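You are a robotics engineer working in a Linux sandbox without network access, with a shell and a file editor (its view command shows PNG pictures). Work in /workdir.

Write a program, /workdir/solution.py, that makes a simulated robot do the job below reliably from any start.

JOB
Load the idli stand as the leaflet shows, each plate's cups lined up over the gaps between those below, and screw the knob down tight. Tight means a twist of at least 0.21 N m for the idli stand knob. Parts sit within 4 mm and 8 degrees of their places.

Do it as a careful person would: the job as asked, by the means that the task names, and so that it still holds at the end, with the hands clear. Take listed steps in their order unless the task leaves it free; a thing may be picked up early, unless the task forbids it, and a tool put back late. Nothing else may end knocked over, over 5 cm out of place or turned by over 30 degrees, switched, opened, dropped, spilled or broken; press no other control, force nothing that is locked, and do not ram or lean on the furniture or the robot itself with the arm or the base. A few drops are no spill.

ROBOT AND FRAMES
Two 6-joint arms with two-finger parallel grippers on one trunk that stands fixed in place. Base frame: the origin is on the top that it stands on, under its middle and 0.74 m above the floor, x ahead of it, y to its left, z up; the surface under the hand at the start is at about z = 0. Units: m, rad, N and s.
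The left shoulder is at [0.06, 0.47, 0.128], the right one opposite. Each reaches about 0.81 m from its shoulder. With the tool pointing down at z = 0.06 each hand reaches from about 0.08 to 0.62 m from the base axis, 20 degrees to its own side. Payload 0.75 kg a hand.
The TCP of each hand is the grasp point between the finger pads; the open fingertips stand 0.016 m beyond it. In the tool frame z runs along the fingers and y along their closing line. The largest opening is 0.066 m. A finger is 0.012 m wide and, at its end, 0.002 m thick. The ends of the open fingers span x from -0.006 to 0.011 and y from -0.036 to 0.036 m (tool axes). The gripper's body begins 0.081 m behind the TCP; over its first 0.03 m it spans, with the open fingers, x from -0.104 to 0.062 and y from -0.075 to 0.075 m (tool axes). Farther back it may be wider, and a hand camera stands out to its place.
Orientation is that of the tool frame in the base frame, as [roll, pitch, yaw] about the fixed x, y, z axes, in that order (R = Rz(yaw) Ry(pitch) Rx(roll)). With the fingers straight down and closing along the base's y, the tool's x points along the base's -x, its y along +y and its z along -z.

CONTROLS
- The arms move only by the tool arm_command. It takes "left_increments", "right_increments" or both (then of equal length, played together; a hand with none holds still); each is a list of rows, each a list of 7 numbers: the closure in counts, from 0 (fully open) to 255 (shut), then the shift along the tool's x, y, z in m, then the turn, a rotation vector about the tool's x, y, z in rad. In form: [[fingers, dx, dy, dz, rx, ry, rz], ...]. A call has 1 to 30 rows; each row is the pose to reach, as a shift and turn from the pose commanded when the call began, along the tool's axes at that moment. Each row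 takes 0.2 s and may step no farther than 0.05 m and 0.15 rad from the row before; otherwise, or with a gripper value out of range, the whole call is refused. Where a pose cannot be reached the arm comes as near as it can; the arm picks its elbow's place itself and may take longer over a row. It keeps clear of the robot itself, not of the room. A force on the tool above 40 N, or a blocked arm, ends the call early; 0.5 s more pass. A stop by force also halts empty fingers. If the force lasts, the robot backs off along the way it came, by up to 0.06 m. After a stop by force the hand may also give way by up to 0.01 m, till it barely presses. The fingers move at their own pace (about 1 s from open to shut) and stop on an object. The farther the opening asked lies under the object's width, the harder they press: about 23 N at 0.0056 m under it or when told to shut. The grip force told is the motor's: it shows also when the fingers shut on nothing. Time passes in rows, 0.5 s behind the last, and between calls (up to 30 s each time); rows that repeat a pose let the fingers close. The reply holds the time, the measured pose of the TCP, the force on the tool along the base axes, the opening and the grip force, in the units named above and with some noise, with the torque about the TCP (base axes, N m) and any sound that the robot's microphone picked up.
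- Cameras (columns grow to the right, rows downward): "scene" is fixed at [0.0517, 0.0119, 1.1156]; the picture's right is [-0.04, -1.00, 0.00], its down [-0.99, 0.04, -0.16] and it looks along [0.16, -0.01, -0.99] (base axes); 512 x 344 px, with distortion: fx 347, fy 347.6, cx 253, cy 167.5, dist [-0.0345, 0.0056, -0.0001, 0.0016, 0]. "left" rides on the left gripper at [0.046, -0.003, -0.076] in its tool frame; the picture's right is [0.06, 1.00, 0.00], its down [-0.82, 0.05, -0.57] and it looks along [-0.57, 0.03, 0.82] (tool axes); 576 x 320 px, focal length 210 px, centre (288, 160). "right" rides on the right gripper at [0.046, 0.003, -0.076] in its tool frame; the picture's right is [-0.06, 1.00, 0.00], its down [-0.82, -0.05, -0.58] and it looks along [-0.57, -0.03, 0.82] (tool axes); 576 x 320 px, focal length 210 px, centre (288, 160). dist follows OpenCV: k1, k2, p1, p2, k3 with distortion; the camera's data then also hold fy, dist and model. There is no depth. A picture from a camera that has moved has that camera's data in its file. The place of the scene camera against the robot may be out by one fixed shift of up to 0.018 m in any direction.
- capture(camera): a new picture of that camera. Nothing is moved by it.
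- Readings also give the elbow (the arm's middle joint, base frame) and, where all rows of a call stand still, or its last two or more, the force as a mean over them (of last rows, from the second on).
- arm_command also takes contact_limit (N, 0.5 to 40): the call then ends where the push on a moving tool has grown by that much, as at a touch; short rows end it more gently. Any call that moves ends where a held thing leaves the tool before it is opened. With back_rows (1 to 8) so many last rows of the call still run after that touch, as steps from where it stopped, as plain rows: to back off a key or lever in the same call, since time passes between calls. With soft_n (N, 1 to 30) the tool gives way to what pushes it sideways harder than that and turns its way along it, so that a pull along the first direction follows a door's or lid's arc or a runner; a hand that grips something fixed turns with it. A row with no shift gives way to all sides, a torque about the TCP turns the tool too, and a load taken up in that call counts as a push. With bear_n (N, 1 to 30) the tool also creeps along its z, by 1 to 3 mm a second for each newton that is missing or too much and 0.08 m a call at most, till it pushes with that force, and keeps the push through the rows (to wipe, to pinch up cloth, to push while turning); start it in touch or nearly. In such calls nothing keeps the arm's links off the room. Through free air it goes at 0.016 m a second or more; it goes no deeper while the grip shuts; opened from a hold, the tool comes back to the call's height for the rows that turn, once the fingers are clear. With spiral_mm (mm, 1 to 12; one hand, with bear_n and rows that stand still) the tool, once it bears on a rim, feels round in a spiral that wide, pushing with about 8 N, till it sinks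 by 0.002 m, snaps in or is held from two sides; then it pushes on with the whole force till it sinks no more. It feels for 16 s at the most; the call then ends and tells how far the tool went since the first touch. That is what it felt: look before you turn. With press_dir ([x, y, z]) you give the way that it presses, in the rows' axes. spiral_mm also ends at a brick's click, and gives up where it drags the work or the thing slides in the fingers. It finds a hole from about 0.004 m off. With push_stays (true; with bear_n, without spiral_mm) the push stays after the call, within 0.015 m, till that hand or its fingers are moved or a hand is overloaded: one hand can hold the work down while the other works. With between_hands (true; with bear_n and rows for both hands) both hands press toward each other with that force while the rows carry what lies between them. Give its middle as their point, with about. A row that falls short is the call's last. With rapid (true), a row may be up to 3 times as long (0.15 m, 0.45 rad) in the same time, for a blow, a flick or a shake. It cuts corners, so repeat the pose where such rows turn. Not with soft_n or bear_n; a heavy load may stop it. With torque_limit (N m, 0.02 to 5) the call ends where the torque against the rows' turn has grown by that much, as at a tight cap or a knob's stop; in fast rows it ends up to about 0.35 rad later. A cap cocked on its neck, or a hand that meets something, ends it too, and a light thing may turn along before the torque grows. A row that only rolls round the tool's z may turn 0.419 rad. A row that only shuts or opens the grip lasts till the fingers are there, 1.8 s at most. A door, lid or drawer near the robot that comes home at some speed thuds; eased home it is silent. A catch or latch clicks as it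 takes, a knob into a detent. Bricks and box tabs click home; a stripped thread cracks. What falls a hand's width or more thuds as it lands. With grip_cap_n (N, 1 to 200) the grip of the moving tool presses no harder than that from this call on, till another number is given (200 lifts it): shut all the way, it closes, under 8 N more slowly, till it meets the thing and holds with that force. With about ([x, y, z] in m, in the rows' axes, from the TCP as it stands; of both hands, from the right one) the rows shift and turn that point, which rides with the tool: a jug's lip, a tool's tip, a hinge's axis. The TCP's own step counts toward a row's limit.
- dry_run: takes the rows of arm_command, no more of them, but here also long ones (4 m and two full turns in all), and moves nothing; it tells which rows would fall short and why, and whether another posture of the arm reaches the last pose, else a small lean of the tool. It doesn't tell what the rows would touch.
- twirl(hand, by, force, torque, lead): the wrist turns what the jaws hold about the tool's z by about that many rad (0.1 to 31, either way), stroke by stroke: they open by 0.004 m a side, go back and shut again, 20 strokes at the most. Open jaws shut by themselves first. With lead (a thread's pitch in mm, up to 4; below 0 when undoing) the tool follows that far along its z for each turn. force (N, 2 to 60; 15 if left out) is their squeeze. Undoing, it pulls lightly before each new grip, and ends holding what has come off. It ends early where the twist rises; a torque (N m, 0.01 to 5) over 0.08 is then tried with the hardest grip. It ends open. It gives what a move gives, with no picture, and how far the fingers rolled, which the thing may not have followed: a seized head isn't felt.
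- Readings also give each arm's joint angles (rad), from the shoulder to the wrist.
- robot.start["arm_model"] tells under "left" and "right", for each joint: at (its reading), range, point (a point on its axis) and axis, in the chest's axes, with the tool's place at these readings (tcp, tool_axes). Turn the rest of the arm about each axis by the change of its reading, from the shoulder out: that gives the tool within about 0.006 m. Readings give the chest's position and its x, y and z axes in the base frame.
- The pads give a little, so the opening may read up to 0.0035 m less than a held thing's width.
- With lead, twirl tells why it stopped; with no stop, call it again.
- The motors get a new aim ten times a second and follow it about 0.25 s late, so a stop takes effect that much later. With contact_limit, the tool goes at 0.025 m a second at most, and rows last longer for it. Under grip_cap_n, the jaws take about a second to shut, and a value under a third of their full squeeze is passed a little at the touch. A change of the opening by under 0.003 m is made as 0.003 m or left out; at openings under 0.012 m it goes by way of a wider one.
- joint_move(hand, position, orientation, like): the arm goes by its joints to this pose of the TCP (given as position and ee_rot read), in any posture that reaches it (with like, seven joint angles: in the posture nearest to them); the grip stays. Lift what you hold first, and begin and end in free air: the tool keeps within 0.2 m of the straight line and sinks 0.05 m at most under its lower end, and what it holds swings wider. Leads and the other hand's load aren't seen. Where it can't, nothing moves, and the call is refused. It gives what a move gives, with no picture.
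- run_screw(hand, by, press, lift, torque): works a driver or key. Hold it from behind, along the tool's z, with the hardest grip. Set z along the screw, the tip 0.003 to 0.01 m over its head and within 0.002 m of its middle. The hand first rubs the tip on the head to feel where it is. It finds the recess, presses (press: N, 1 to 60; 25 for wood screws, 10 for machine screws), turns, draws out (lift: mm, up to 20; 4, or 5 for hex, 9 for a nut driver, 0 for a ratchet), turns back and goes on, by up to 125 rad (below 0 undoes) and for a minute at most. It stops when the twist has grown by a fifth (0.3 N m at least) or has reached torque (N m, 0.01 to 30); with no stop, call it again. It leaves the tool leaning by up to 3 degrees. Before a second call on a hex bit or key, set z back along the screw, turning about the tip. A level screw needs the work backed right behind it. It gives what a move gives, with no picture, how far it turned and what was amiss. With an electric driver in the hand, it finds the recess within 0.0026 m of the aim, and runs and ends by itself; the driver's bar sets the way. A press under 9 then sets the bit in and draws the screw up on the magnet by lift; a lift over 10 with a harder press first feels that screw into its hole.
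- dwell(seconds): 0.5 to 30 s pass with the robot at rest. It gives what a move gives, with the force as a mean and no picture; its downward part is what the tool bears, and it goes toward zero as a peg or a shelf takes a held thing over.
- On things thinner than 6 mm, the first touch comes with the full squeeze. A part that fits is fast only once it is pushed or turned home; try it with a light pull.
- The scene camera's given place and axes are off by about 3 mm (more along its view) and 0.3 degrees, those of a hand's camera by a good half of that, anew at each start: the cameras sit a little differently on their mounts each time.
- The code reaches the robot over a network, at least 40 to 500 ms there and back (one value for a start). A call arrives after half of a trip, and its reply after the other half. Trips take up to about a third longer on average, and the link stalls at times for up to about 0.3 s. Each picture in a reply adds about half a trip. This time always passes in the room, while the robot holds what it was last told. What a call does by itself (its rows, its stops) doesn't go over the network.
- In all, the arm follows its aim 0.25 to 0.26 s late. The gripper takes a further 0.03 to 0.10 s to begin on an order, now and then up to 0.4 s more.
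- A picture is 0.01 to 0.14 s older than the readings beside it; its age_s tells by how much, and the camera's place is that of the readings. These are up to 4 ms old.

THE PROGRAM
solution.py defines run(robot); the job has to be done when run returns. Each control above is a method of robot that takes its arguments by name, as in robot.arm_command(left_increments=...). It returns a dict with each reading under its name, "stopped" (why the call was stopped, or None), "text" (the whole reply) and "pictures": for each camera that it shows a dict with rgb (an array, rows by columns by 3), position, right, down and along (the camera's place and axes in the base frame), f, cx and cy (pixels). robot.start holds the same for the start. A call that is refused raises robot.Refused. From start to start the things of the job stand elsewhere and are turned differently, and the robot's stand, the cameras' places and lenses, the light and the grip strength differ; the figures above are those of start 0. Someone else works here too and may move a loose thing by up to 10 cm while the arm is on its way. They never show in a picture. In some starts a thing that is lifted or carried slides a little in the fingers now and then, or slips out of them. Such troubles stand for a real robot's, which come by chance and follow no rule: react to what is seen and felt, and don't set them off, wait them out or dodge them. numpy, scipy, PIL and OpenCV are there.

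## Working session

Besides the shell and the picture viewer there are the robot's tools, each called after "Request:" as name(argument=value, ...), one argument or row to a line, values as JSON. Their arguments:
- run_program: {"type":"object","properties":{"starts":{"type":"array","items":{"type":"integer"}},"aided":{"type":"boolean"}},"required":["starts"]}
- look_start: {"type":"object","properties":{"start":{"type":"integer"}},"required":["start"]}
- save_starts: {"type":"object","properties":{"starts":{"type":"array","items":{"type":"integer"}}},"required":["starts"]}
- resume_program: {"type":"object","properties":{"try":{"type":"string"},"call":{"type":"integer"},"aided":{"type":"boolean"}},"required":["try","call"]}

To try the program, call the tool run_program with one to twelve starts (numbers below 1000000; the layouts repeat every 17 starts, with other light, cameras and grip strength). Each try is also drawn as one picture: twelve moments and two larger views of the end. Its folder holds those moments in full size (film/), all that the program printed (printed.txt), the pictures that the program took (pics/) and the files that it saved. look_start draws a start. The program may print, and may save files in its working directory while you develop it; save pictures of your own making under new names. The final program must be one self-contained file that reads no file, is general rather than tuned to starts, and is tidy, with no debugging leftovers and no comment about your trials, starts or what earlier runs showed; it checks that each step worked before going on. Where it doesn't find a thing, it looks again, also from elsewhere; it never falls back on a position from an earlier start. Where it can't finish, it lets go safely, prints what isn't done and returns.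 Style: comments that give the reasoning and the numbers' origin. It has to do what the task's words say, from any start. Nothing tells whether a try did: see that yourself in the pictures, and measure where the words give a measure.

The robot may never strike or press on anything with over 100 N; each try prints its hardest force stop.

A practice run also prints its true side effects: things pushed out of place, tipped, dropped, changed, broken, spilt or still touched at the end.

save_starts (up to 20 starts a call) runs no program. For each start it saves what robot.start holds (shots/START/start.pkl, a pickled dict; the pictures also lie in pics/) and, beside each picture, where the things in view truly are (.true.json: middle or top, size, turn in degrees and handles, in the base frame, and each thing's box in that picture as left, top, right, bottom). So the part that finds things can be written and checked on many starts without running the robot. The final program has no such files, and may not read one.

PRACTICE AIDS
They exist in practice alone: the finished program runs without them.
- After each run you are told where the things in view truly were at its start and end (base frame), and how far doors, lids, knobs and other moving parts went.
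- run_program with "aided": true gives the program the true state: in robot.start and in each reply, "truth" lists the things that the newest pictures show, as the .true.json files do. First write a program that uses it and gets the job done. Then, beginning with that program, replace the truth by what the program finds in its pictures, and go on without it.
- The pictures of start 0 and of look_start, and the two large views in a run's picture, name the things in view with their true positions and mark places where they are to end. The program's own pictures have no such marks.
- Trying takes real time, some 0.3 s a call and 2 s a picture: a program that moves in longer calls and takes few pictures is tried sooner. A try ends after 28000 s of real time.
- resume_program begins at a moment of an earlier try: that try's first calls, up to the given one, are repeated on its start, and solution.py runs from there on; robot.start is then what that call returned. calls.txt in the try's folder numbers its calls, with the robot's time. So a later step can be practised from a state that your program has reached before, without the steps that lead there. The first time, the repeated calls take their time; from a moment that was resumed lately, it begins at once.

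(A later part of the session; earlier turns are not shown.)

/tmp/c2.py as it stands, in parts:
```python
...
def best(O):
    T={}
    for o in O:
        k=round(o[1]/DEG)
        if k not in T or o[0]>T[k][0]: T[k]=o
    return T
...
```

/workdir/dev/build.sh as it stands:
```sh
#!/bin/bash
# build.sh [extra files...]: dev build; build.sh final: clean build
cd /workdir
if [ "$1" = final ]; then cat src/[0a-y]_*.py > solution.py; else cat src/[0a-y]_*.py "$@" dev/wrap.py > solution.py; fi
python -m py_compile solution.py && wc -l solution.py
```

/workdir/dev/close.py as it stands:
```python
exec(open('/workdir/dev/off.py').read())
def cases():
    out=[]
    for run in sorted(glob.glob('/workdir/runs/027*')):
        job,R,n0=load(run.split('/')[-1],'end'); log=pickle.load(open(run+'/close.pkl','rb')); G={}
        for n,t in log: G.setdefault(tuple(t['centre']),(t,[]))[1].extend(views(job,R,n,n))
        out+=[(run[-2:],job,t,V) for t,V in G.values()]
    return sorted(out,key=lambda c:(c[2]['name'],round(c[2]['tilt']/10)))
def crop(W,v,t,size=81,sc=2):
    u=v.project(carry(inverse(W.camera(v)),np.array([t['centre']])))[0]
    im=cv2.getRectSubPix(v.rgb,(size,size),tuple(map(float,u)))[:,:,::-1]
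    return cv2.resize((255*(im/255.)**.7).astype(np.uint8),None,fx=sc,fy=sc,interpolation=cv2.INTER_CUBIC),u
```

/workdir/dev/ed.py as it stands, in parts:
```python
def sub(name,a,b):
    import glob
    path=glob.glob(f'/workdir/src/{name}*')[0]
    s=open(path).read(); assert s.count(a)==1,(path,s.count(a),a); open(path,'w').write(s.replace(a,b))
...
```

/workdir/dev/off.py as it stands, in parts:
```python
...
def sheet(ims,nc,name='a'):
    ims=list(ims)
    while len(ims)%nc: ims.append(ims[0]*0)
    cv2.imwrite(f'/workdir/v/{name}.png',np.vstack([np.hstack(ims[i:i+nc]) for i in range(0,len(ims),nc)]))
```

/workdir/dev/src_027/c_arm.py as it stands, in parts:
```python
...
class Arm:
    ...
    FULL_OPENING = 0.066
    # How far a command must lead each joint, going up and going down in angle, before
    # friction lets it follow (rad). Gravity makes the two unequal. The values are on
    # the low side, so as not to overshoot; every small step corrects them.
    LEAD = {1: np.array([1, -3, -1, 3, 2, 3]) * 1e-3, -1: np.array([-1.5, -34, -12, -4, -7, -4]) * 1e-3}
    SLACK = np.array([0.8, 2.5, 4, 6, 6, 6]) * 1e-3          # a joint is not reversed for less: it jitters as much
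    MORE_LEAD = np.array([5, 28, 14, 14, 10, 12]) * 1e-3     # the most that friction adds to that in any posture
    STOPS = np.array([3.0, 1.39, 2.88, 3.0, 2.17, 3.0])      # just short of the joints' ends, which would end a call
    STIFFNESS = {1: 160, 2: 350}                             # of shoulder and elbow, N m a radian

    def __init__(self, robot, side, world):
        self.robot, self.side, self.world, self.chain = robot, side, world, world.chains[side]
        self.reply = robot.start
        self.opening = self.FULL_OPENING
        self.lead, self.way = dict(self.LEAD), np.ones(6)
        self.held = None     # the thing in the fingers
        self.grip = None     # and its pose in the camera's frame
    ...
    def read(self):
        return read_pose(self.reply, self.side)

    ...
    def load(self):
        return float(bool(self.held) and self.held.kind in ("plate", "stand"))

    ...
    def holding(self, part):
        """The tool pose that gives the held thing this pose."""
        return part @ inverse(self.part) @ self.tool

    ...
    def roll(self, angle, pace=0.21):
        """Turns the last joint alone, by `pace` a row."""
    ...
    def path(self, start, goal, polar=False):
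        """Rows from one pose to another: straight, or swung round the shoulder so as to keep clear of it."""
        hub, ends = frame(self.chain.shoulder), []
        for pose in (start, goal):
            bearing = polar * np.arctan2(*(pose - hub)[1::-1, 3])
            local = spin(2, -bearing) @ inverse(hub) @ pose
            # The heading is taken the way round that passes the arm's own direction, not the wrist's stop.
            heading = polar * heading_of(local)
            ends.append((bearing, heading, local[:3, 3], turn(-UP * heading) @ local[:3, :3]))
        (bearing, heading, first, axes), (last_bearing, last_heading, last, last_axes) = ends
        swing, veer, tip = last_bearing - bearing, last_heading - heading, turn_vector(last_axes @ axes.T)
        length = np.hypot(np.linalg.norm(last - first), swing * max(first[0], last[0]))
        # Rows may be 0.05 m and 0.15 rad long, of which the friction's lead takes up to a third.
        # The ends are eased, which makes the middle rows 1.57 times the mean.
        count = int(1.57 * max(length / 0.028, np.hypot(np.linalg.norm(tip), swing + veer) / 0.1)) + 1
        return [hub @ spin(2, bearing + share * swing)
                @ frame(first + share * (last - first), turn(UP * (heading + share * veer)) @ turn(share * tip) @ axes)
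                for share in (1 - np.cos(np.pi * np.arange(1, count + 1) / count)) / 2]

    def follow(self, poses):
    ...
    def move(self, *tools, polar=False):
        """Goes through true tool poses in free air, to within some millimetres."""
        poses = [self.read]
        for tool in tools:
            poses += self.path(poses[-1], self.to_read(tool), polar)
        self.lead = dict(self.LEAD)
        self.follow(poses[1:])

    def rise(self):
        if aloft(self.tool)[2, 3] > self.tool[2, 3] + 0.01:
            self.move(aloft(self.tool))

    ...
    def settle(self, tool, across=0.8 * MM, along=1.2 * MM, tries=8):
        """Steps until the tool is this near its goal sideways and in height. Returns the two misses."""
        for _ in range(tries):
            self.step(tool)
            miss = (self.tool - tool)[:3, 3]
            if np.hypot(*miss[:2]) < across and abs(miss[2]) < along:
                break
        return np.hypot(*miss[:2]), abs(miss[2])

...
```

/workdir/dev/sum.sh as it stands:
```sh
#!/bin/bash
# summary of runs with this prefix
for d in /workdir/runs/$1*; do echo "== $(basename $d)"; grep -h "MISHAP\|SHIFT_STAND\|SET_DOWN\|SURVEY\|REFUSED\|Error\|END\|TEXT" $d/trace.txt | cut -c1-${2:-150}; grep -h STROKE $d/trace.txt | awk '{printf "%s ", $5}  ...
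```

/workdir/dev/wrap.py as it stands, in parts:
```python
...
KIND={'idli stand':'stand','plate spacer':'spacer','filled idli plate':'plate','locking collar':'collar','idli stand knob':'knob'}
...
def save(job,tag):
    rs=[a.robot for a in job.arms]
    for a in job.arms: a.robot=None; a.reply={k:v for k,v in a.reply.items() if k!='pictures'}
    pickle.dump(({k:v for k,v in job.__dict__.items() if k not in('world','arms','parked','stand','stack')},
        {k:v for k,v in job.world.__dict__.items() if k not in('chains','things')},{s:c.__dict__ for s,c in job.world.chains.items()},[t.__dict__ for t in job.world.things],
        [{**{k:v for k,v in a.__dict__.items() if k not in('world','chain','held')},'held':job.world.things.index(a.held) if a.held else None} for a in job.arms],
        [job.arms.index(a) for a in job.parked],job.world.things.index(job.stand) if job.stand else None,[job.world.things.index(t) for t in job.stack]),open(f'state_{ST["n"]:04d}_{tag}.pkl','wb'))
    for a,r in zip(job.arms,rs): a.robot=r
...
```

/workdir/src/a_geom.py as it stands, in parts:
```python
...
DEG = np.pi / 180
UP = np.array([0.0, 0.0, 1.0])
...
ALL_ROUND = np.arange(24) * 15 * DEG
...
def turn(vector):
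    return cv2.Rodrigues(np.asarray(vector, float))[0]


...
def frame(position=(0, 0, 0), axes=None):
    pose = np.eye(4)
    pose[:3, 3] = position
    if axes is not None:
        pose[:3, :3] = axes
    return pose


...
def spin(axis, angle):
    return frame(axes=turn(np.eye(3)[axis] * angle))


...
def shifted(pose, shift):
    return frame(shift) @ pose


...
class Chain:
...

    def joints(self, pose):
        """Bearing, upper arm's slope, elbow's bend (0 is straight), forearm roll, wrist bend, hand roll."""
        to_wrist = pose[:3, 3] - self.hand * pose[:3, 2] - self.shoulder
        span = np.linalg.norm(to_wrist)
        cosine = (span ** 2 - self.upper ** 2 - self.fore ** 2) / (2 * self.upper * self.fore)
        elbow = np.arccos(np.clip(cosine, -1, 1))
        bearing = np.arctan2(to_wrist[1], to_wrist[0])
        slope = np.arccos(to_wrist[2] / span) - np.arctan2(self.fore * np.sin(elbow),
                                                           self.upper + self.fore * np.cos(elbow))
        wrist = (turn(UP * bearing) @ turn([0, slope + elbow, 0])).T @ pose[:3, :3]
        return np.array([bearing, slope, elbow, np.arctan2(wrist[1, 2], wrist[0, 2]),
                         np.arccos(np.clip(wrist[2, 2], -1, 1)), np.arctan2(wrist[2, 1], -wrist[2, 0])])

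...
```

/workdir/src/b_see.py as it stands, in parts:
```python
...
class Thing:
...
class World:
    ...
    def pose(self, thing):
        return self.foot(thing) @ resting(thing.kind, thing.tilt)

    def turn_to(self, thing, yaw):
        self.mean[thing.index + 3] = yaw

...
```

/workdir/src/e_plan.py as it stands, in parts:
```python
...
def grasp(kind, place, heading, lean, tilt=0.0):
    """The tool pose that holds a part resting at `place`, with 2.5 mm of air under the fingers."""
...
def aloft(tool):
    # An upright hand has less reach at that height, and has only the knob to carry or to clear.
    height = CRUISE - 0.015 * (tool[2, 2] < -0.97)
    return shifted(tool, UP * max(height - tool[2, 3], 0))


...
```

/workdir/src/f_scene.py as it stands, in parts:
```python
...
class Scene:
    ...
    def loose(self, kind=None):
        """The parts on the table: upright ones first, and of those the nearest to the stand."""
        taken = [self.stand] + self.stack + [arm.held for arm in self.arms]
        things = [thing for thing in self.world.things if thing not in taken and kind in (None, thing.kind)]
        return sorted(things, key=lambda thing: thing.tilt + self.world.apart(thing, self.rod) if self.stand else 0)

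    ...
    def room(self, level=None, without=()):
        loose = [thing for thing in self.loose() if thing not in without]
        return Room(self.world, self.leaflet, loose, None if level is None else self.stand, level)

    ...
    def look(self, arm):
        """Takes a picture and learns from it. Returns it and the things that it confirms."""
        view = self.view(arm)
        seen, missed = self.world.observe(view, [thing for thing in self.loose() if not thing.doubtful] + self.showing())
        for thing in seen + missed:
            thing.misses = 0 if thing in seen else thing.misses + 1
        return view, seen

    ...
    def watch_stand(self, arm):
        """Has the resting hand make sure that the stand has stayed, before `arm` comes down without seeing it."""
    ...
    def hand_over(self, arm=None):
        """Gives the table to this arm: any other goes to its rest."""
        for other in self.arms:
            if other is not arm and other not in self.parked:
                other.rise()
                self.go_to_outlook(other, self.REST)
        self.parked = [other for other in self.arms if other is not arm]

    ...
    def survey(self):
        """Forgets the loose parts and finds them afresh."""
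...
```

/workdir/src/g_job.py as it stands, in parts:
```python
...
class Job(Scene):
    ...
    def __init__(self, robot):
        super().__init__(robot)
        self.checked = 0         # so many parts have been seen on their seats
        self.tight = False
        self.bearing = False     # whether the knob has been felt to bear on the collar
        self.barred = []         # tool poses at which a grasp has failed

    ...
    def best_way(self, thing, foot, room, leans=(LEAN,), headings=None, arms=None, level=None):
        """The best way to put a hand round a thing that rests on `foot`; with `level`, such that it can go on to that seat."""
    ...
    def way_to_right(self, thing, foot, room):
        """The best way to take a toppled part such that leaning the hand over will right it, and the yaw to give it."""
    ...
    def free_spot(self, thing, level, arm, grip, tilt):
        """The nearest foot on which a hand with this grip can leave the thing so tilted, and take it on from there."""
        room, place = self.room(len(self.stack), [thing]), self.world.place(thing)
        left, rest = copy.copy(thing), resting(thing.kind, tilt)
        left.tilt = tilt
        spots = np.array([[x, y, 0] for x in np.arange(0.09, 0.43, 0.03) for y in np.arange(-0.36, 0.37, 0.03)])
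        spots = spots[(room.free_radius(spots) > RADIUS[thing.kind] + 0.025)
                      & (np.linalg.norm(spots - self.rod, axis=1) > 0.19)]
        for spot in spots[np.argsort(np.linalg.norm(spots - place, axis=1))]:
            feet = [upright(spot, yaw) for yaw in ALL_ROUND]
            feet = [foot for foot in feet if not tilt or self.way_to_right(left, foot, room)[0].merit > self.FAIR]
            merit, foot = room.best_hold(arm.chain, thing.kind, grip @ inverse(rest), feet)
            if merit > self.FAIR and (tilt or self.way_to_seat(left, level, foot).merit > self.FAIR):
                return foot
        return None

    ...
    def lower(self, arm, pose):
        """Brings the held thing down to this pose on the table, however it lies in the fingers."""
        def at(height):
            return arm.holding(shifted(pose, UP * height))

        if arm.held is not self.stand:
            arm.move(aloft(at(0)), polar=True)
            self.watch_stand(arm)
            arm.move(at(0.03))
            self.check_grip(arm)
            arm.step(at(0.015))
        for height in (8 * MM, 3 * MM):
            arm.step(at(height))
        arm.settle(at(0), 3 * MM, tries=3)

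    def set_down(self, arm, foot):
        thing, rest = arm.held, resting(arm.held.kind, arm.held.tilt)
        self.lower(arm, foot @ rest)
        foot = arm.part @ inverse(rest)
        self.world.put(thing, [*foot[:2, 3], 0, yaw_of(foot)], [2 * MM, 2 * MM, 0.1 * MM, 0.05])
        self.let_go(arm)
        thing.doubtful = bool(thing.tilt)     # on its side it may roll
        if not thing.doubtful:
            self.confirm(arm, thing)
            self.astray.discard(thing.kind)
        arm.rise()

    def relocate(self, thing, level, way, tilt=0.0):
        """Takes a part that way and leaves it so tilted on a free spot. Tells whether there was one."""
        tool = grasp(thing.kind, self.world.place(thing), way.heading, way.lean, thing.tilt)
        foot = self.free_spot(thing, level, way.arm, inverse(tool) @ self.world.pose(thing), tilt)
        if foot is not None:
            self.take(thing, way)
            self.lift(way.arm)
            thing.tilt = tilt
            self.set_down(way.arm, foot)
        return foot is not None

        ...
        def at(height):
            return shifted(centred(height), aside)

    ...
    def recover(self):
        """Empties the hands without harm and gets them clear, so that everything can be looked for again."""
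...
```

```bash
cd /workdir && cat dev/drops.py; ls runs | wc -l; for f in runs/0*/trace.txt; do grep -B3 "left the tool" $f | grep -v MISHAP | grep -B2 "TEXT" | tail -3 | cut -c1-170 | sed "s#^#$(basename $(dirname $f)) #"; done | grep -v "^027\|^028" | head -80
```

```text
import pickle,glob,sys,numpy as np
for d in sorted(glob.glob(f'runs/{sys.argv[1]}*')):
    R=pickle.load(open(d+'/rec.pkl','rb')); T=[o['truth'] for _,_,o in R if isinstance(o,dict) and o.get('truth')][-1]
    print(d[5:],' | '.join(f"{t['name'].split()[-1]} {t['centre']} y{t['yaw']} t{t['tilt']}" for t in T if t['tilt']>3 and 'leaflet' not in t['name']))
86
020_start5 [192 1117] yaw -73.1156189667228
020_start5 [193 1119]  roll 0.30 None [261.   40.8 171.2] [  2.4 -11.   13.1] T 0.08 w 0.0243 q5 1.169 aim -1.163 st [0.275, 0.038] y-139 | pl 0.017 y-47 | pl 0.049 y-93 | pl 0.081 
020_start5 [194 1121] TEXT arm_command ['stopped in row 6 (left hand): the held thing left the tool; the commanded pose is now the measured one']
022_start1 [427 646]  look l dtool [0. 0. 0.] seen  missed 
022_start1 [427 646]  grip spacer d [ 1.29 -3.17 -0.12] [0.42 0.32 0.  ] support 0.85 n 60 in tool [ 7.    2.39 18.73] axis [-0.53  0.01 -0.85] w 17.7 tilt 0.7 <spacer [0.083, 0.049
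022_start1 [428 648] TEXT arm_command ['stopped in row 7 (left hand): the held thing left the tool; the commanded pose is now the measured one']
023_start4 [197 348]  look r dtool [-0.02 -0.03  0.05] seen st92 pl*81 missed 
023_start4 [197 348]  grip plate d [ 1.06 -0.11  0.44] [-0.22  0.05  0.07] support 0.76 n 150 in tool [15.04 -0.12 29.81] axis [-0.53  0.   -0.85] w 19.1 tilt 0.9 <plate [0.393, -0.
023_start4 [198 352] TEXT arm_command ['stopped in row 7 (right hand): the held thing left the tool; the commanded pose is now the measured one']
023_start8 [176 297]  look r dtool [ 0.03 -0.    0.01] seen sp92 missed 
023_start8 [176 297]  grip spacer d [-0.2  -0.13  0.06] [ 0.22 -0.12  0.  ] support 0.91 n 53 in tool [ 9.44  0.64 17.56] axis [-0.53  0.   -0.85] w 17.6 tilt 0.4 <spacer [0.247, -0
023_start8 [177 300] TEXT arm_command ['stopped in row 6 (right hand): the held thing left the tool; the commanded pose is now the measured one']
025_start25 [133 234]  fingers r 0.000 w 16.9 f 23.1
025_start25 [134 235]   step r z 32.1 miss [ 0.26 -0.29  2.11] [ 0.3  -1.03  0.35] F [ -1.3   0.9 -11. ] w 16.5 <spacer [0.212, -0.267] z0.0 y-23.0 t0>
025_start25 [135 236] TEXT arm_command ['stopped in row 1 (right hand): the held thing left the tool; the commanded pose is now the measured one']
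026_start29 [424 617]  look l dtool [0. 0. 0.] seen  missed 
026_start29 [424 617]  grip plate d [ 1.29 -0.76 -0.9 ] [-0.43  0.27 -0.25] support 0.67 n 162 in tool [18.35  1.08 29.38] axis [-0.53 -0.   -0.85] w 19.2 tilt 0.9 <plate [0.209, 0.3
026_start29 [425 620] TEXT arm_command ['stopped in row 5 (left hand): the held thing left the tool; the commanded pose is now the measured one']
026_start37 [143 290]  look l dtool [0.02 0.03 0.02] seen co96 missed 
026_start37 [143 290]  grip spacer d [ 1.9   0.5  -1.04] [ 0.01 -0.15  0.  ] support 0.94 n 51 in tool [10.11 -0.48 16.95] axis [-0.53  0.   -0.85] w 17.7 tilt 0.6 <spacer [0.081, -0
026_start37 [144 294] TEXT arm_command ['heard: thud', 'stopped in row 10 (left hand): the held thing left the tool; the commanded pose is now the measured one']
026_start43 [316 462]  fingers l 0.000 w 19.2 f 24.0
026_start43 [317 463]   step l z 45.6 miss [0.96 0.52 0.07] [ 0.11 -0.3  -0.21] F [ -0.1  -2.4 -12.9] w 19.2 <plate [0.254, 0.406] z0.011 y-64.0 t0>
026_start43 [318 465] TEXT arm_command ['stopped in row 4 (left hand): the held thing left the tool; the commanded pose is now the measured one']
026_start44 [235 361]  fingers l 0.000 w 19.0 f 33.2
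026_start44 [236 362]   step l z 45.3 miss [-0.74  0.94 -5.32] [ 0.5   0.7  -0.24] F [ 6.1 -2.2 -9.7] w 19.0 <plate [0.4, 0.176] z0.005 y-82.0 t1>
026_start44 [237 364] TEXT arm_command ['stopped in row 4 (left hand): the held thing left the tool; the commanded pose is now the measured one']
029_start63 [683 1262]  move r [ 281.98 -431.75  225.  ] miss [-0.94 -0.1  -0.13] q [-0.22 -0.13  1.82  0.47  1.77 -2.17] <plate [0.272, -0.428] z0.187 y-92.0 t1>
029_start63 [683 1262] THREAD 5
029_start63 [684 1267] TEXT arm_command ['heard: thud', 'stopped in row 17 (right hand): the held thing left the tool; the commanded pose is now the measured one']
```

```bash
cd /workdir && cat dev/ed.py && cat > /tmp/e.py <<'E'
exec(open('/workdir/dev/ed.py').read())
sub('b','''    def joints(self, pose):
        """Bearing, upper arm's slope, elbow's bend (0 is straight), forearm roll, wrist bend, hand roll."""
        to_wrist = pose[:3, 3] - self.hand * pose[:3, 2] - self.shoulder
''','''XX''') if False else None
import glob
for f in glob.glob('/workdir/src/*.py'):
    if 'def joints(self, pose)' in open(f).read(): P=f.split('/')[-1][0]
sub(P,'''    def joints(self, pose):
        """Bearing, upper arm's slope, elbow's bend (0 is straight), forearm roll, wrist bend, hand roll."""
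        to_wrist = pose[:3, 3] - self.hand * pose[:3, 2] - self.shoulder
''','''    def to_wrist(self, pose):
        return pose[:3, 3] - self.hand * pose[:3, 2] - self.shoulder

    def drawn_in(self, pose, span):
        """The pose, shifted level toward the shoulder if its wrist is farther from that than `span`."""
        x, y, z = self.to_wrist(pose)
        return shifted(pose, np.array([x, y, 0]) * min(np.sqrt(span ** 2 - z ** 2) / np.hypot(x, y) - 1, 0))

    def joints(self, pose):
        """Bearing, upper arm's slope, elbow's bend (0 is straight), forearm roll, wrist bend, hand roll."""
        to_wrist = self.to_wrist(pose)
''')
sub('c','''        return [hub @ spin(2, bearing + share * swing)
                @ frame(first + share * (last - first), turn(UP * (heading + share * veer)) @ turn(share * tip) @ axes)
                for share in (1 - np.cos(np.pi * np.arange(1, count + 1) / count)) / 2]
''','''        rows = [hub @ spin(2, bearing + share * swing)
                @ frame(first + share * (last - first), turn(UP * (heading + share * veer)) @ turn(share * tip) @ axes)
                for share in (1 - np.cos(np.pi * np.arange(1, count + 1) / count)) / 2]
        # A hand that turns on its way can take the wrist farther out than at either end.
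        span = max(self.EASY_SPAN, *(np.linalg.norm(self.chain.to_wrist(pose)) for pose in (start, goal)))
        return [self.chain.drawn_in(row, span) for row in rows] if polar else rows
''')
sub('c','''    STIFFNESS = {1: 160, 2: 350} ''','''    EASY_SPAN = 0.585                                        # shoulder to wrist with the elbow bent by half a radian
    STIFFNESS = {1: 160, 2: 350} ''')
sub('c','''Returns the two misses."""''','''Returns how far off and above it is."""''')
sub('c','''return np.hypot(*miss[:2]), abs(miss[2])''','''return np.hypot(*miss[:2]), miss[2]''')
sub('g','''            self.watch_stand(arm)
            arm.move(at(0.03))''','''            if self.surveyed:
                self.watch_stand(arm)
            arm.move(at(0.03))''')
sub('g','''        for spot in spots[np.argsort(np.linalg.norm(spots - place, axis=1))]:
''','''        cost = np.linalg.norm(spots - place, axis=1)
        if not self.surveyed:     # after a mishap the stand may be up to 10 cm from where it was
            cost += 3 * np.maximum(0.29 - np.linalg.norm(spots - self.rod, axis=1), 0)
        for tool in self.barred:
            cost += np.linalg.norm((spots - tool[:3, 3])[:, :2], axis=1) < 0.06
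        for spot in spots[np.argsort(cost)]:
''')
sub('g','''        self.lower(arm, foot @ rest)
        foot = arm.part''','''        self.barred.append(arm.holding(foot @ rest))     # unless it succeeds
        self.lower(arm, foot @ rest)
        self.barred.pop()
        foot = arm.part''')
sub('g','''                if foot is not None:
                    self.set_down(arm, foot)
            arm.held = None''','''                self.set_down(arm, self.world.foot(thing) if foot is None else foot)
            arm.held = None''')
sub('g','''# tool poses at which a grasp has failed''','''# tool poses at which taking or leaving a thing has failed''')
E
python /tmp/e.py
cat > dev/x6.py <<'E'

def run(robot):
    job=Job(robot); job.survey(); W=job.world; log=[]
    knob=job.loose('knob')[0]
    def shoot():
        job.hand_over(); robot.capture(camera='scene'); t=[t for t in ST['truth'] if KIND.get(t['name'])=='knob'][0]
        p=np.array(t['centre'])*[1,1,0]; th=Thing('knob',None); job.barred=[]
        for k in range(5):
            way=job.best_way(th,frame(p+UP*.045),job.room(0,[knob]))
            if way.merit<=0: break
            tool=grasp(th.kind,p+UP*.045,way.heading,way.lean); arm=way.arm
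            job.barred+=[grasp(th.kind,p+UP*.045,way.heading+d*DEG,way.lean) for d in range(-30,31,15)]
            job.hand_over(arm); arm.opening=.066; arm.move(aloft(tool),polar=True); arm.move(tool); job.look(arm); log.append((ST['n'],t)); arm.rise()
        job.barred=[]; pickle.dump(log,open('close.pkl','wb'))
    try:
        knob.doubtful=True; shoot()
        for _ in range(2):
            knob.tilt=58*DEG; best=None
            for yaw in ALL_ROUND:
                W.turn_to(knob,yaw); way,y=job.way_to_right(knob,W.foot(knob),job.room(0,[knob]))
                if best is None or way.merit>best[0].merit: best=(way,y)
            W.turn_to(knob,best[1]); knob.doubtful=False
            job.relocate(knob,9,best[0],0.0); knob.doubtful=True
            shoot(); break
    except Mishap: job.recover()
    job.hand_over(); save(job,'end')
E
dev/build.sh dev/x6.py
```

```text
def sub(name,a,b):
    import glob
    path=glob.glob(f'/workdir/src/{name}*')[0]
    s=open(path).read(); assert s.count(a)==1,(path,s.count(a),a); open(path,'w').write(s.replace(a,b))
def between(name,a,b,new):
    import glob
    path=glob.glob(f'/workdir/src/{name}*')[0]
    s=open(path).read(); i=s.index(a); j=s.index(b,i) if b else len(s); open(path,'w').write(s[:i]+new+s[j:])
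1871 solution.py
```

Request:
run_program(
  starts=[67,68,69,70,71,72],
  aided=true,
)

```text
start 67: the program ran to its end; ended at 215 s after 80 calls; force stops 0; side effects: none; picture: runs/030_start67/film.png
truly, at the start (base frame, m): idli stand middle [0.322, -0.003, 0.081], turned -99.0 degrees; plate spacer middle [0.242, 0.121, 0.009], turned 31.0 degrees; filled idli plate middle [0.4, 0.189, 0.014], turned -87.0 degrees; plate spacer middle [0.2, 0.18, 0.009], turned 110.0 degrees; filled idli plate middle [0.382, -0.206, 0.014], turned -106.0 degrees; plate spacer middle [0.445, -0.053, 0.009], turned 11.0 degrees; filled idli plate middle [0.22, 0.333, 0.014], turned -67.0 degrees; plate spacer middle [0.183, 0.092, 0.009], turned -110.0 degrees; filled idli plate middle [0.173, -0.296, 0.014], turned -98.0 degrees; locking collar middle [0.154, -0.057, 0.005], turned 0.0 degrees; idli stand knob middle [0.205, -0.143, 0.013], turned -94.0 degrees; idli stand leaflet middle [0.609, -0.01, 0.133], turned -90.0 degrees
truly, at the end (base frame, m): idli stand middle [0.322, -0.003, 0.081], turned -99.0 degrees; plate spacer middle [0.242, 0.121, 0.009], turned 31.0 degrees; filled idli plate middle [0.4, 0.189, 0.014], turned -87.0 degrees; plate spacer middle [0.2, 0.18, 0.009], turned 110.0 degrees; filled idli plate middle [0.382, -0.206, 0.014], turned -106.0 degrees; plate spacer middle [0.445, -0.053, 0.009], turned 11.0 degrees; filled idli plate middle [0.22, 0.333, 0.014], turned -67.0 degrees; plate spacer middle [0.183, 0.092, 0.009], turned -110.0 degrees; filled idli plate middle [0.173, -0.296, 0.014], turned -98.0 degrees; locking collar middle [0.154, -0.057, 0.005], turned 0.0 degrees; idli stand knob middle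 [0.205, -0.143, 0.013], turned -94.0 degrees
calls 80 t 215.2 level 0 tight False

start 68: the program ran to its end; ended at 300 s after 118 calls; force stops 0; side effects: none; picture: runs/030_start68/film.png
truly, at the start (base frame, m): idli stand middle [0.309, 0.042, 0.081], turned -92.0 degrees; plate spacer middle [0.467, 0.034, 0.009], turned 110.0 degrees; filled idli plate middle [0.359, 0.229, 0.014], turned -92.0 degrees; filled idli plate middle [0.379, -0.136, 0.014], turned -8.0 degrees; plate spacer middle [0.237, 0.14, 0.009], turned 112.0 degrees; filled idli plate middle [0.363, 0.477, 0.014], turned -77.0 degrees; filled idli plate middle [0.149, -0.296, 0.014], turned 160.0 degrees; locking collar middle [0.41, 0.097, 0.005], turned 117.0 degrees; idli stand knob middle [0.142, 0.049, 0.013], turned -66.0 degrees; idli stand leaflet middle [0.61, 0.047, 0.133], turned -91.0 degrees
truly, at the end (base frame, m): idli stand middle [0.309, 0.042, 0.081], turned -92.0 degrees; plate spacer middle [0.467, 0.034, 0.009], turned 110.0 degrees; filled idli plate middle [0.359, 0.229, 0.014], turned -92.0 degrees; plate spacer middle [0.161, 0.188, 0.009], turned 74.0 degrees; filled idli plate middle [0.379, -0.136, 0.014], turned -8.0 degrees; plate spacer middle [0.237, 0.14, 0.009], turned 112.0 degrees; filled idli plate middle [0.363, 0.477, 0.014], turned -77.0 degrees; plate spacer middle [0.22, -0.12, 0.009], turned -22.0 degrees; filled idli plate middle [0.149, -0.296, 0.014], turned 160.0 degrees; locking collar middle [0.41, 0.097, 0.005], turned 117.0 degrees; idli stand knob middle [0.116, 0.062, 0.015], turned 166.0 degrees
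calls 118 t 300.1 level 0 tight False

start 69: the program ran to its end; ended at 256 s after 80 calls; force stops 0; side effects: none; picture: runs/030_start69/film.png
truly, at the start (base frame, m): idli stand middle [0.3, -0.008, 0.081], turned 86.0 degrees; plate spacer middle [0.083, 0.046, 0.009], turned 63.0 degrees; filled idli plate middle [0.4, 0.175, 0.014], turned -82.0 degrees; plate spacer middle [0.42, 0.051, 0.009], turned -44.0 degrees; filled idli plate middle [0.391, -0.19, 0.014], turned -95.0 degrees; plate spacer middle [0.184, 0.069, 0.009], turned 136.0 degrees; filled idli plate middle [0.329, 0.359, 0.014], turned -64.0 degrees; plate spacer middle [0.249, -0.183, 0.009], turned -116.0 degrees; filled idli plate middle [0.322, -0.392, 0.014], turned -92.0 degrees; locking collar middle [0.251, 0.168, 0.005], turned 126.0 degrees; idli stand knob middle [0.197, -0.009, 0.013], turned -118.0 degrees; idli stand leaflet middle [0.615, 0.086, 0.133], turned -91.0 degrees
truly, at the end (base frame, m): idli stand middle [0.3, -0.008, 0.081], turned 86.0 degrees; plate spacer middle [0.083, 0.046, 0.009], turned 63.0 degrees; filled idli plate middle [0.4, 0.175, 0.014], turned -82.0 degrees; plate spacer middle [0.42, 0.051, 0.009], turned -44.0 degrees; filled idli plate middle [0.391, -0.19, 0.014], turned -95.0 degrees; plate spacer middle [0.184, 0.069, 0.009], turned 136.0 degrees; filled idli plate middle [0.329, 0.359, 0.014], turned -64.0 degrees; plate spacer middle [0.249, -0.183, 0.009], turned -116.0 degrees; filled idli plate middle [0.322, -0.392, 0.014], turned -92.0 degrees; locking collar middle [0.251, 0.168, 0.005], turned 126.0 degrees; idli stand knob middle [0.197, -0.009, 0.013], turned -118.0 degrees
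calls 80 t 255.6 level 0 tight False

start 70: the program ran to its end; ended at 228 s after 82 calls; force stops 0; side effects: none; picture: runs/030_start70/film.png
truly, at the start (base frame, m): idli stand middle [0.31, -0.01, 0.081], turned -90.0 degrees; plate spacer middle [0.199, 0.023, 0.009], turned 95.0 degrees; filled idli plate middle [0.381, 0.185, 0.014], turned -105.0 degrees; plate spacer middle [0.265, -0.096, 0.009], turned 121.0 degrees; filled idli plate middle [0.37, -0.219, 0.014], turned -99.0 degrees; plate spacer middle [0.113, 0.024, 0.009], turned 18.0 degrees; filled idli plate middle [0.267, 0.433, 0.014], turned 161.0 degrees; plate spacer middle [0.208, -0.189, 0.009], turned 169.0 degrees; filled idli plate middle [0.292, -0.442, 0.014], turned 8.0 degrees; locking collar middle [0.221, 0.086, 0.005], turned 85.0 degrees; idli stand knob middle [0.174, -0.052, 0.013], turned -86.0 degrees; idli stand leaflet middle [0.609, -0.01, 0.133], turned -90.0 degrees
truly, at the end (base frame, m): idli stand middle [0.31, -0.01, 0.081], turned -90.0 degrees; plate spacer middle [0.199, 0.023, 0.009], turned 95.0 degrees; filled idli plate middle [0.381, 0.185, 0.014], turned -105.0 degrees; plate spacer middle [0.265, -0.096, 0.009], turned 121.0 degrees; filled idli plate middle [0.37, -0.219, 0.014], turned -99.0 degrees; plate spacer middle [0.113, 0.024, 0.009], turned 18.0 degrees; filled idli plate middle [0.267, 0.433, 0.014], turned 161.0 degrees; plate spacer middle [0.208, -0.189, 0.009], turned 169.0 degrees; filled idli plate middle [0.292, -0.442, 0.014], turned 8.0 degrees; locking collar middle [0.221, 0.086, 0.005], turned 85.0 degrees; idli stand knob middle [0.174, -0.052, 0.013], turned -86.0 degrees
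calls 82 t 227.7 level 0 tight False

start 71: the program ran to its end; ended at 296 s after 108 calls; force stops 0; side effects: none; picture: runs/030_start71/film.png
truly, at the start (base frame, m): idli stand middle [0.26, -0.068, 0.081], turned -90.0 degrees; plate spacer middle [0.049, -0.078, 0.009], turned 60.0 degrees; filled idli plate middle [0.353, 0.103, 0.014], turned -93.0 degrees; plate spacer middle [0.081, -0.009, 0.009], turned 179.0 degrees; filled idli plate middle [0.349, -0.269, 0.014], turned -97.0 degrees; plate spacer middle [0.133, -0.021, 0.009], turned 76.0 degrees; filled idli plate middle [0.3, 0.324, 0.014], turned -58.0 degrees; plate spacer middle [0.093, -0.222, 0.009], turned 91.0 degrees; filled idli plate middle [0.271, -0.512, 0.014], turned -11.0 degrees; locking collar middle [0.108, -0.125, 0.005], turned 11.0 degrees; idli stand knob middle [0.214, -0.224, 0.013], turned -79.0 degrees; idli stand leaflet middle [0.568, -0.072, 0.133], turned -90.0 degrees
truly, at the end (base frame, m): idli stand middle [0.26, -0.068, 0.081], turned -90.0 degrees; plate spacer middle [0.049, -0.078, 0.009], turned 60.0 degrees; filled idli plate middle [0.353, 0.103, 0.014], turned -93.0 degrees; plate spacer middle [0.081, -0.009, 0.009], turned 179.0 degrees; filled idli plate middle [0.349, -0.269, 0.014], turned -97.0 degrees; plate spacer middle [0.133, -0.021, 0.009], turned 76.0 degrees; filled idli plate middle [0.3, 0.324, 0.014], turned -58.0 degrees; plate spacer middle [0.093, -0.222, 0.009], turned 91.0 degrees; filled idli plate middle [0.271, -0.512, 0.014], turned -11.0 degrees; locking collar middle [0.108, -0.125, 0.005], turned 11.0 degrees; idli stand knob middle [0.214, -0.267, 0.015], turned 152.0 degrees
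calls 108 t 295.7 level 0 tight False

start 72: the program ran to its end; ended at 306 s after 115 calls; force stops 0; side effects: none; picture: runs/030_start72/film.png
truly, at the start (base frame, m): idli stand middle [0.337, 0.048, 0.081], turned -83.0 degrees; plate spacer middle [0.279, 0.143, 0.009], turned -172.0 degrees; filled idli plate middle [0.409, 0.222, 0.014], turned -85.0 degrees; plate spacer middle [0.167, 0.067, 0.009], turned -154.0 degrees; filled idli plate middle [0.393, -0.159, 0.014], turned -96.0 degrees; plate spacer middle [0.209, -0.07, 0.009], turned -58.0 degrees; filled idli plate middle [0.334, 0.437, 0.014], turned 91.0 degrees; plate spacer middle [0.116, 0.014, 0.009], turned -19.0 degrees; filled idli plate middle [0.31, -0.397, 0.014], turned 100.0 degrees; locking collar middle [0.12, 0.109, 0.005], turned -17.0 degrees; idli stand knob middle [0.175, -0.011, 0.013], turned -71.0 degrees; idli stand leaflet middle [0.616, 0.034, 0.133], turned -91.0 degrees
truly, at the end (base frame, m): idli stand middle [0.337, 0.048, 0.081], turned -83.0 degrees; plate spacer middle [0.279, 0.143, 0.009], turned -172.0 degrees; filled idli plate middle [0.409, 0.222, 0.014], turned -85.0 degrees; plate spacer middle [0.167, 0.067, 0.009], turned -154.0 degrees; filled idli plate middle [0.393, -0.159, 0.014], turned -96.0 degrees; plate spacer middle [0.209, -0.07, 0.009], turned -58.0 degrees; filled idli plate middle [0.334, 0.437, 0.014], turned 91.0 degrees; plate spacer middle [0.116, 0.014, 0.009], turned -19.0 degrees; filled idli plate middle [0.31, -0.397, 0.014], turned 100.0 degrees; locking collar middle [0.12, 0.109, 0.005], turned -17.0 degrees; idli stand knob middle [0.133, -0.029, 0.015], turned 87.0 degrees
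calls 115 t 306.0 level 0 tight False
```

```bash
cd /workdir && dev/sum.sh 030 200; for d in runs/030*; do python -c "
import pickle,sys
print([(n,t['tilt']) for n,t in pickle.load(open('$d/close.pkl','rb'))])"; done; grep -B8 MISHAP runs/030_start67/trace.txt | cut -c1-160
```

```text
== 030_start67
[2 2] SURVEY 0
[80 215] END real 85 cpu 10

== 030_start68
[2 2] SURVEY 0
[74 183] SET_DOWN 0 [120.  60.   0.] yaw 135 tilt 0
[118 300] END real 112 cpu 8

== 030_start69
[2 2] SURVEY 0
[80 256] END real 97 cpu 11

== 030_start70
[2 2] SURVEY 0
[82 228] END real 86 cpu 12

== 030_start71
[2 2] SURVEY 0
[67 180] SET_DOWN 0 [ 210. -270.    0.] yaw 0 tilt 0
[108 296] END real 114 cpu 8

== 030_start72
[2 2] SURVEY 0
[69 177] SET_DOWN 0 [150. -30.   0.] yaw 135 tilt 0
[115 306] END real 118 cpu 9

[(34, 0), (38, 0), (43, 0), (48, 0), (52, 0), (59, 0), (63, 0), (68, 0), (73, 0), (77, 0)]
[(35, 0), (41, 0), (45, 0), (51, 0), (57, 0), (96, 58), (102, 58), (106, 58), (110, 58), (115, 58)]
[(34, 0), (39, 0), (44, 0), (49, 0), (53, 0), (59, 0), (64, 0), (69, 0), (74, 0), (78, 0)]
[(35, 0), (41, 0), (45, 0), (49, 0), (53, 0), (61, 0), (67, 0), (71, 0), (75, 0), (79, 0)]
[(34, 0), (38, 0), (42, 0), (47, 0), (52, 0), (88, 58), (92, 58), (96, 58), (101, 58), (106, 58)]
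[(34, 0), (39, 0), (43, 0), (48, 0), (53, 0), (91, 58), (97, 58), (103, 58), (109, 58), (113, 58)]
```

```bash
cd /workdir && sed -i "s#glob.glob('/workdir/runs/027\*')#glob.glob('/workdir/runs/027*')+glob.glob('/workdir/runs/030*')#; s#G.setdefault(tuple(t\['centre'\]),#G.setdefault(tuple(t['centre']),#" dev/close.py && cat > dev/t1.py <<'E'
exec(open('/workdir/dev/close.py').read())
ims=[]
for r,job,t,V in cases():
    if 'knob' in t['name'] and t['tilt']<70 and r in('68','71','72'):
        for v in V:
            im,u=crop(job.world,v,t,81,3); cv2.putText(im,f"{r} t{t['tilt']} y{t['yaw']}",(3,14),0,.5,(0,255,255),1); ims.append(im)
sheet(ims,5); print(len(ims))
E
python dev/t1.py
```

```text
30
```

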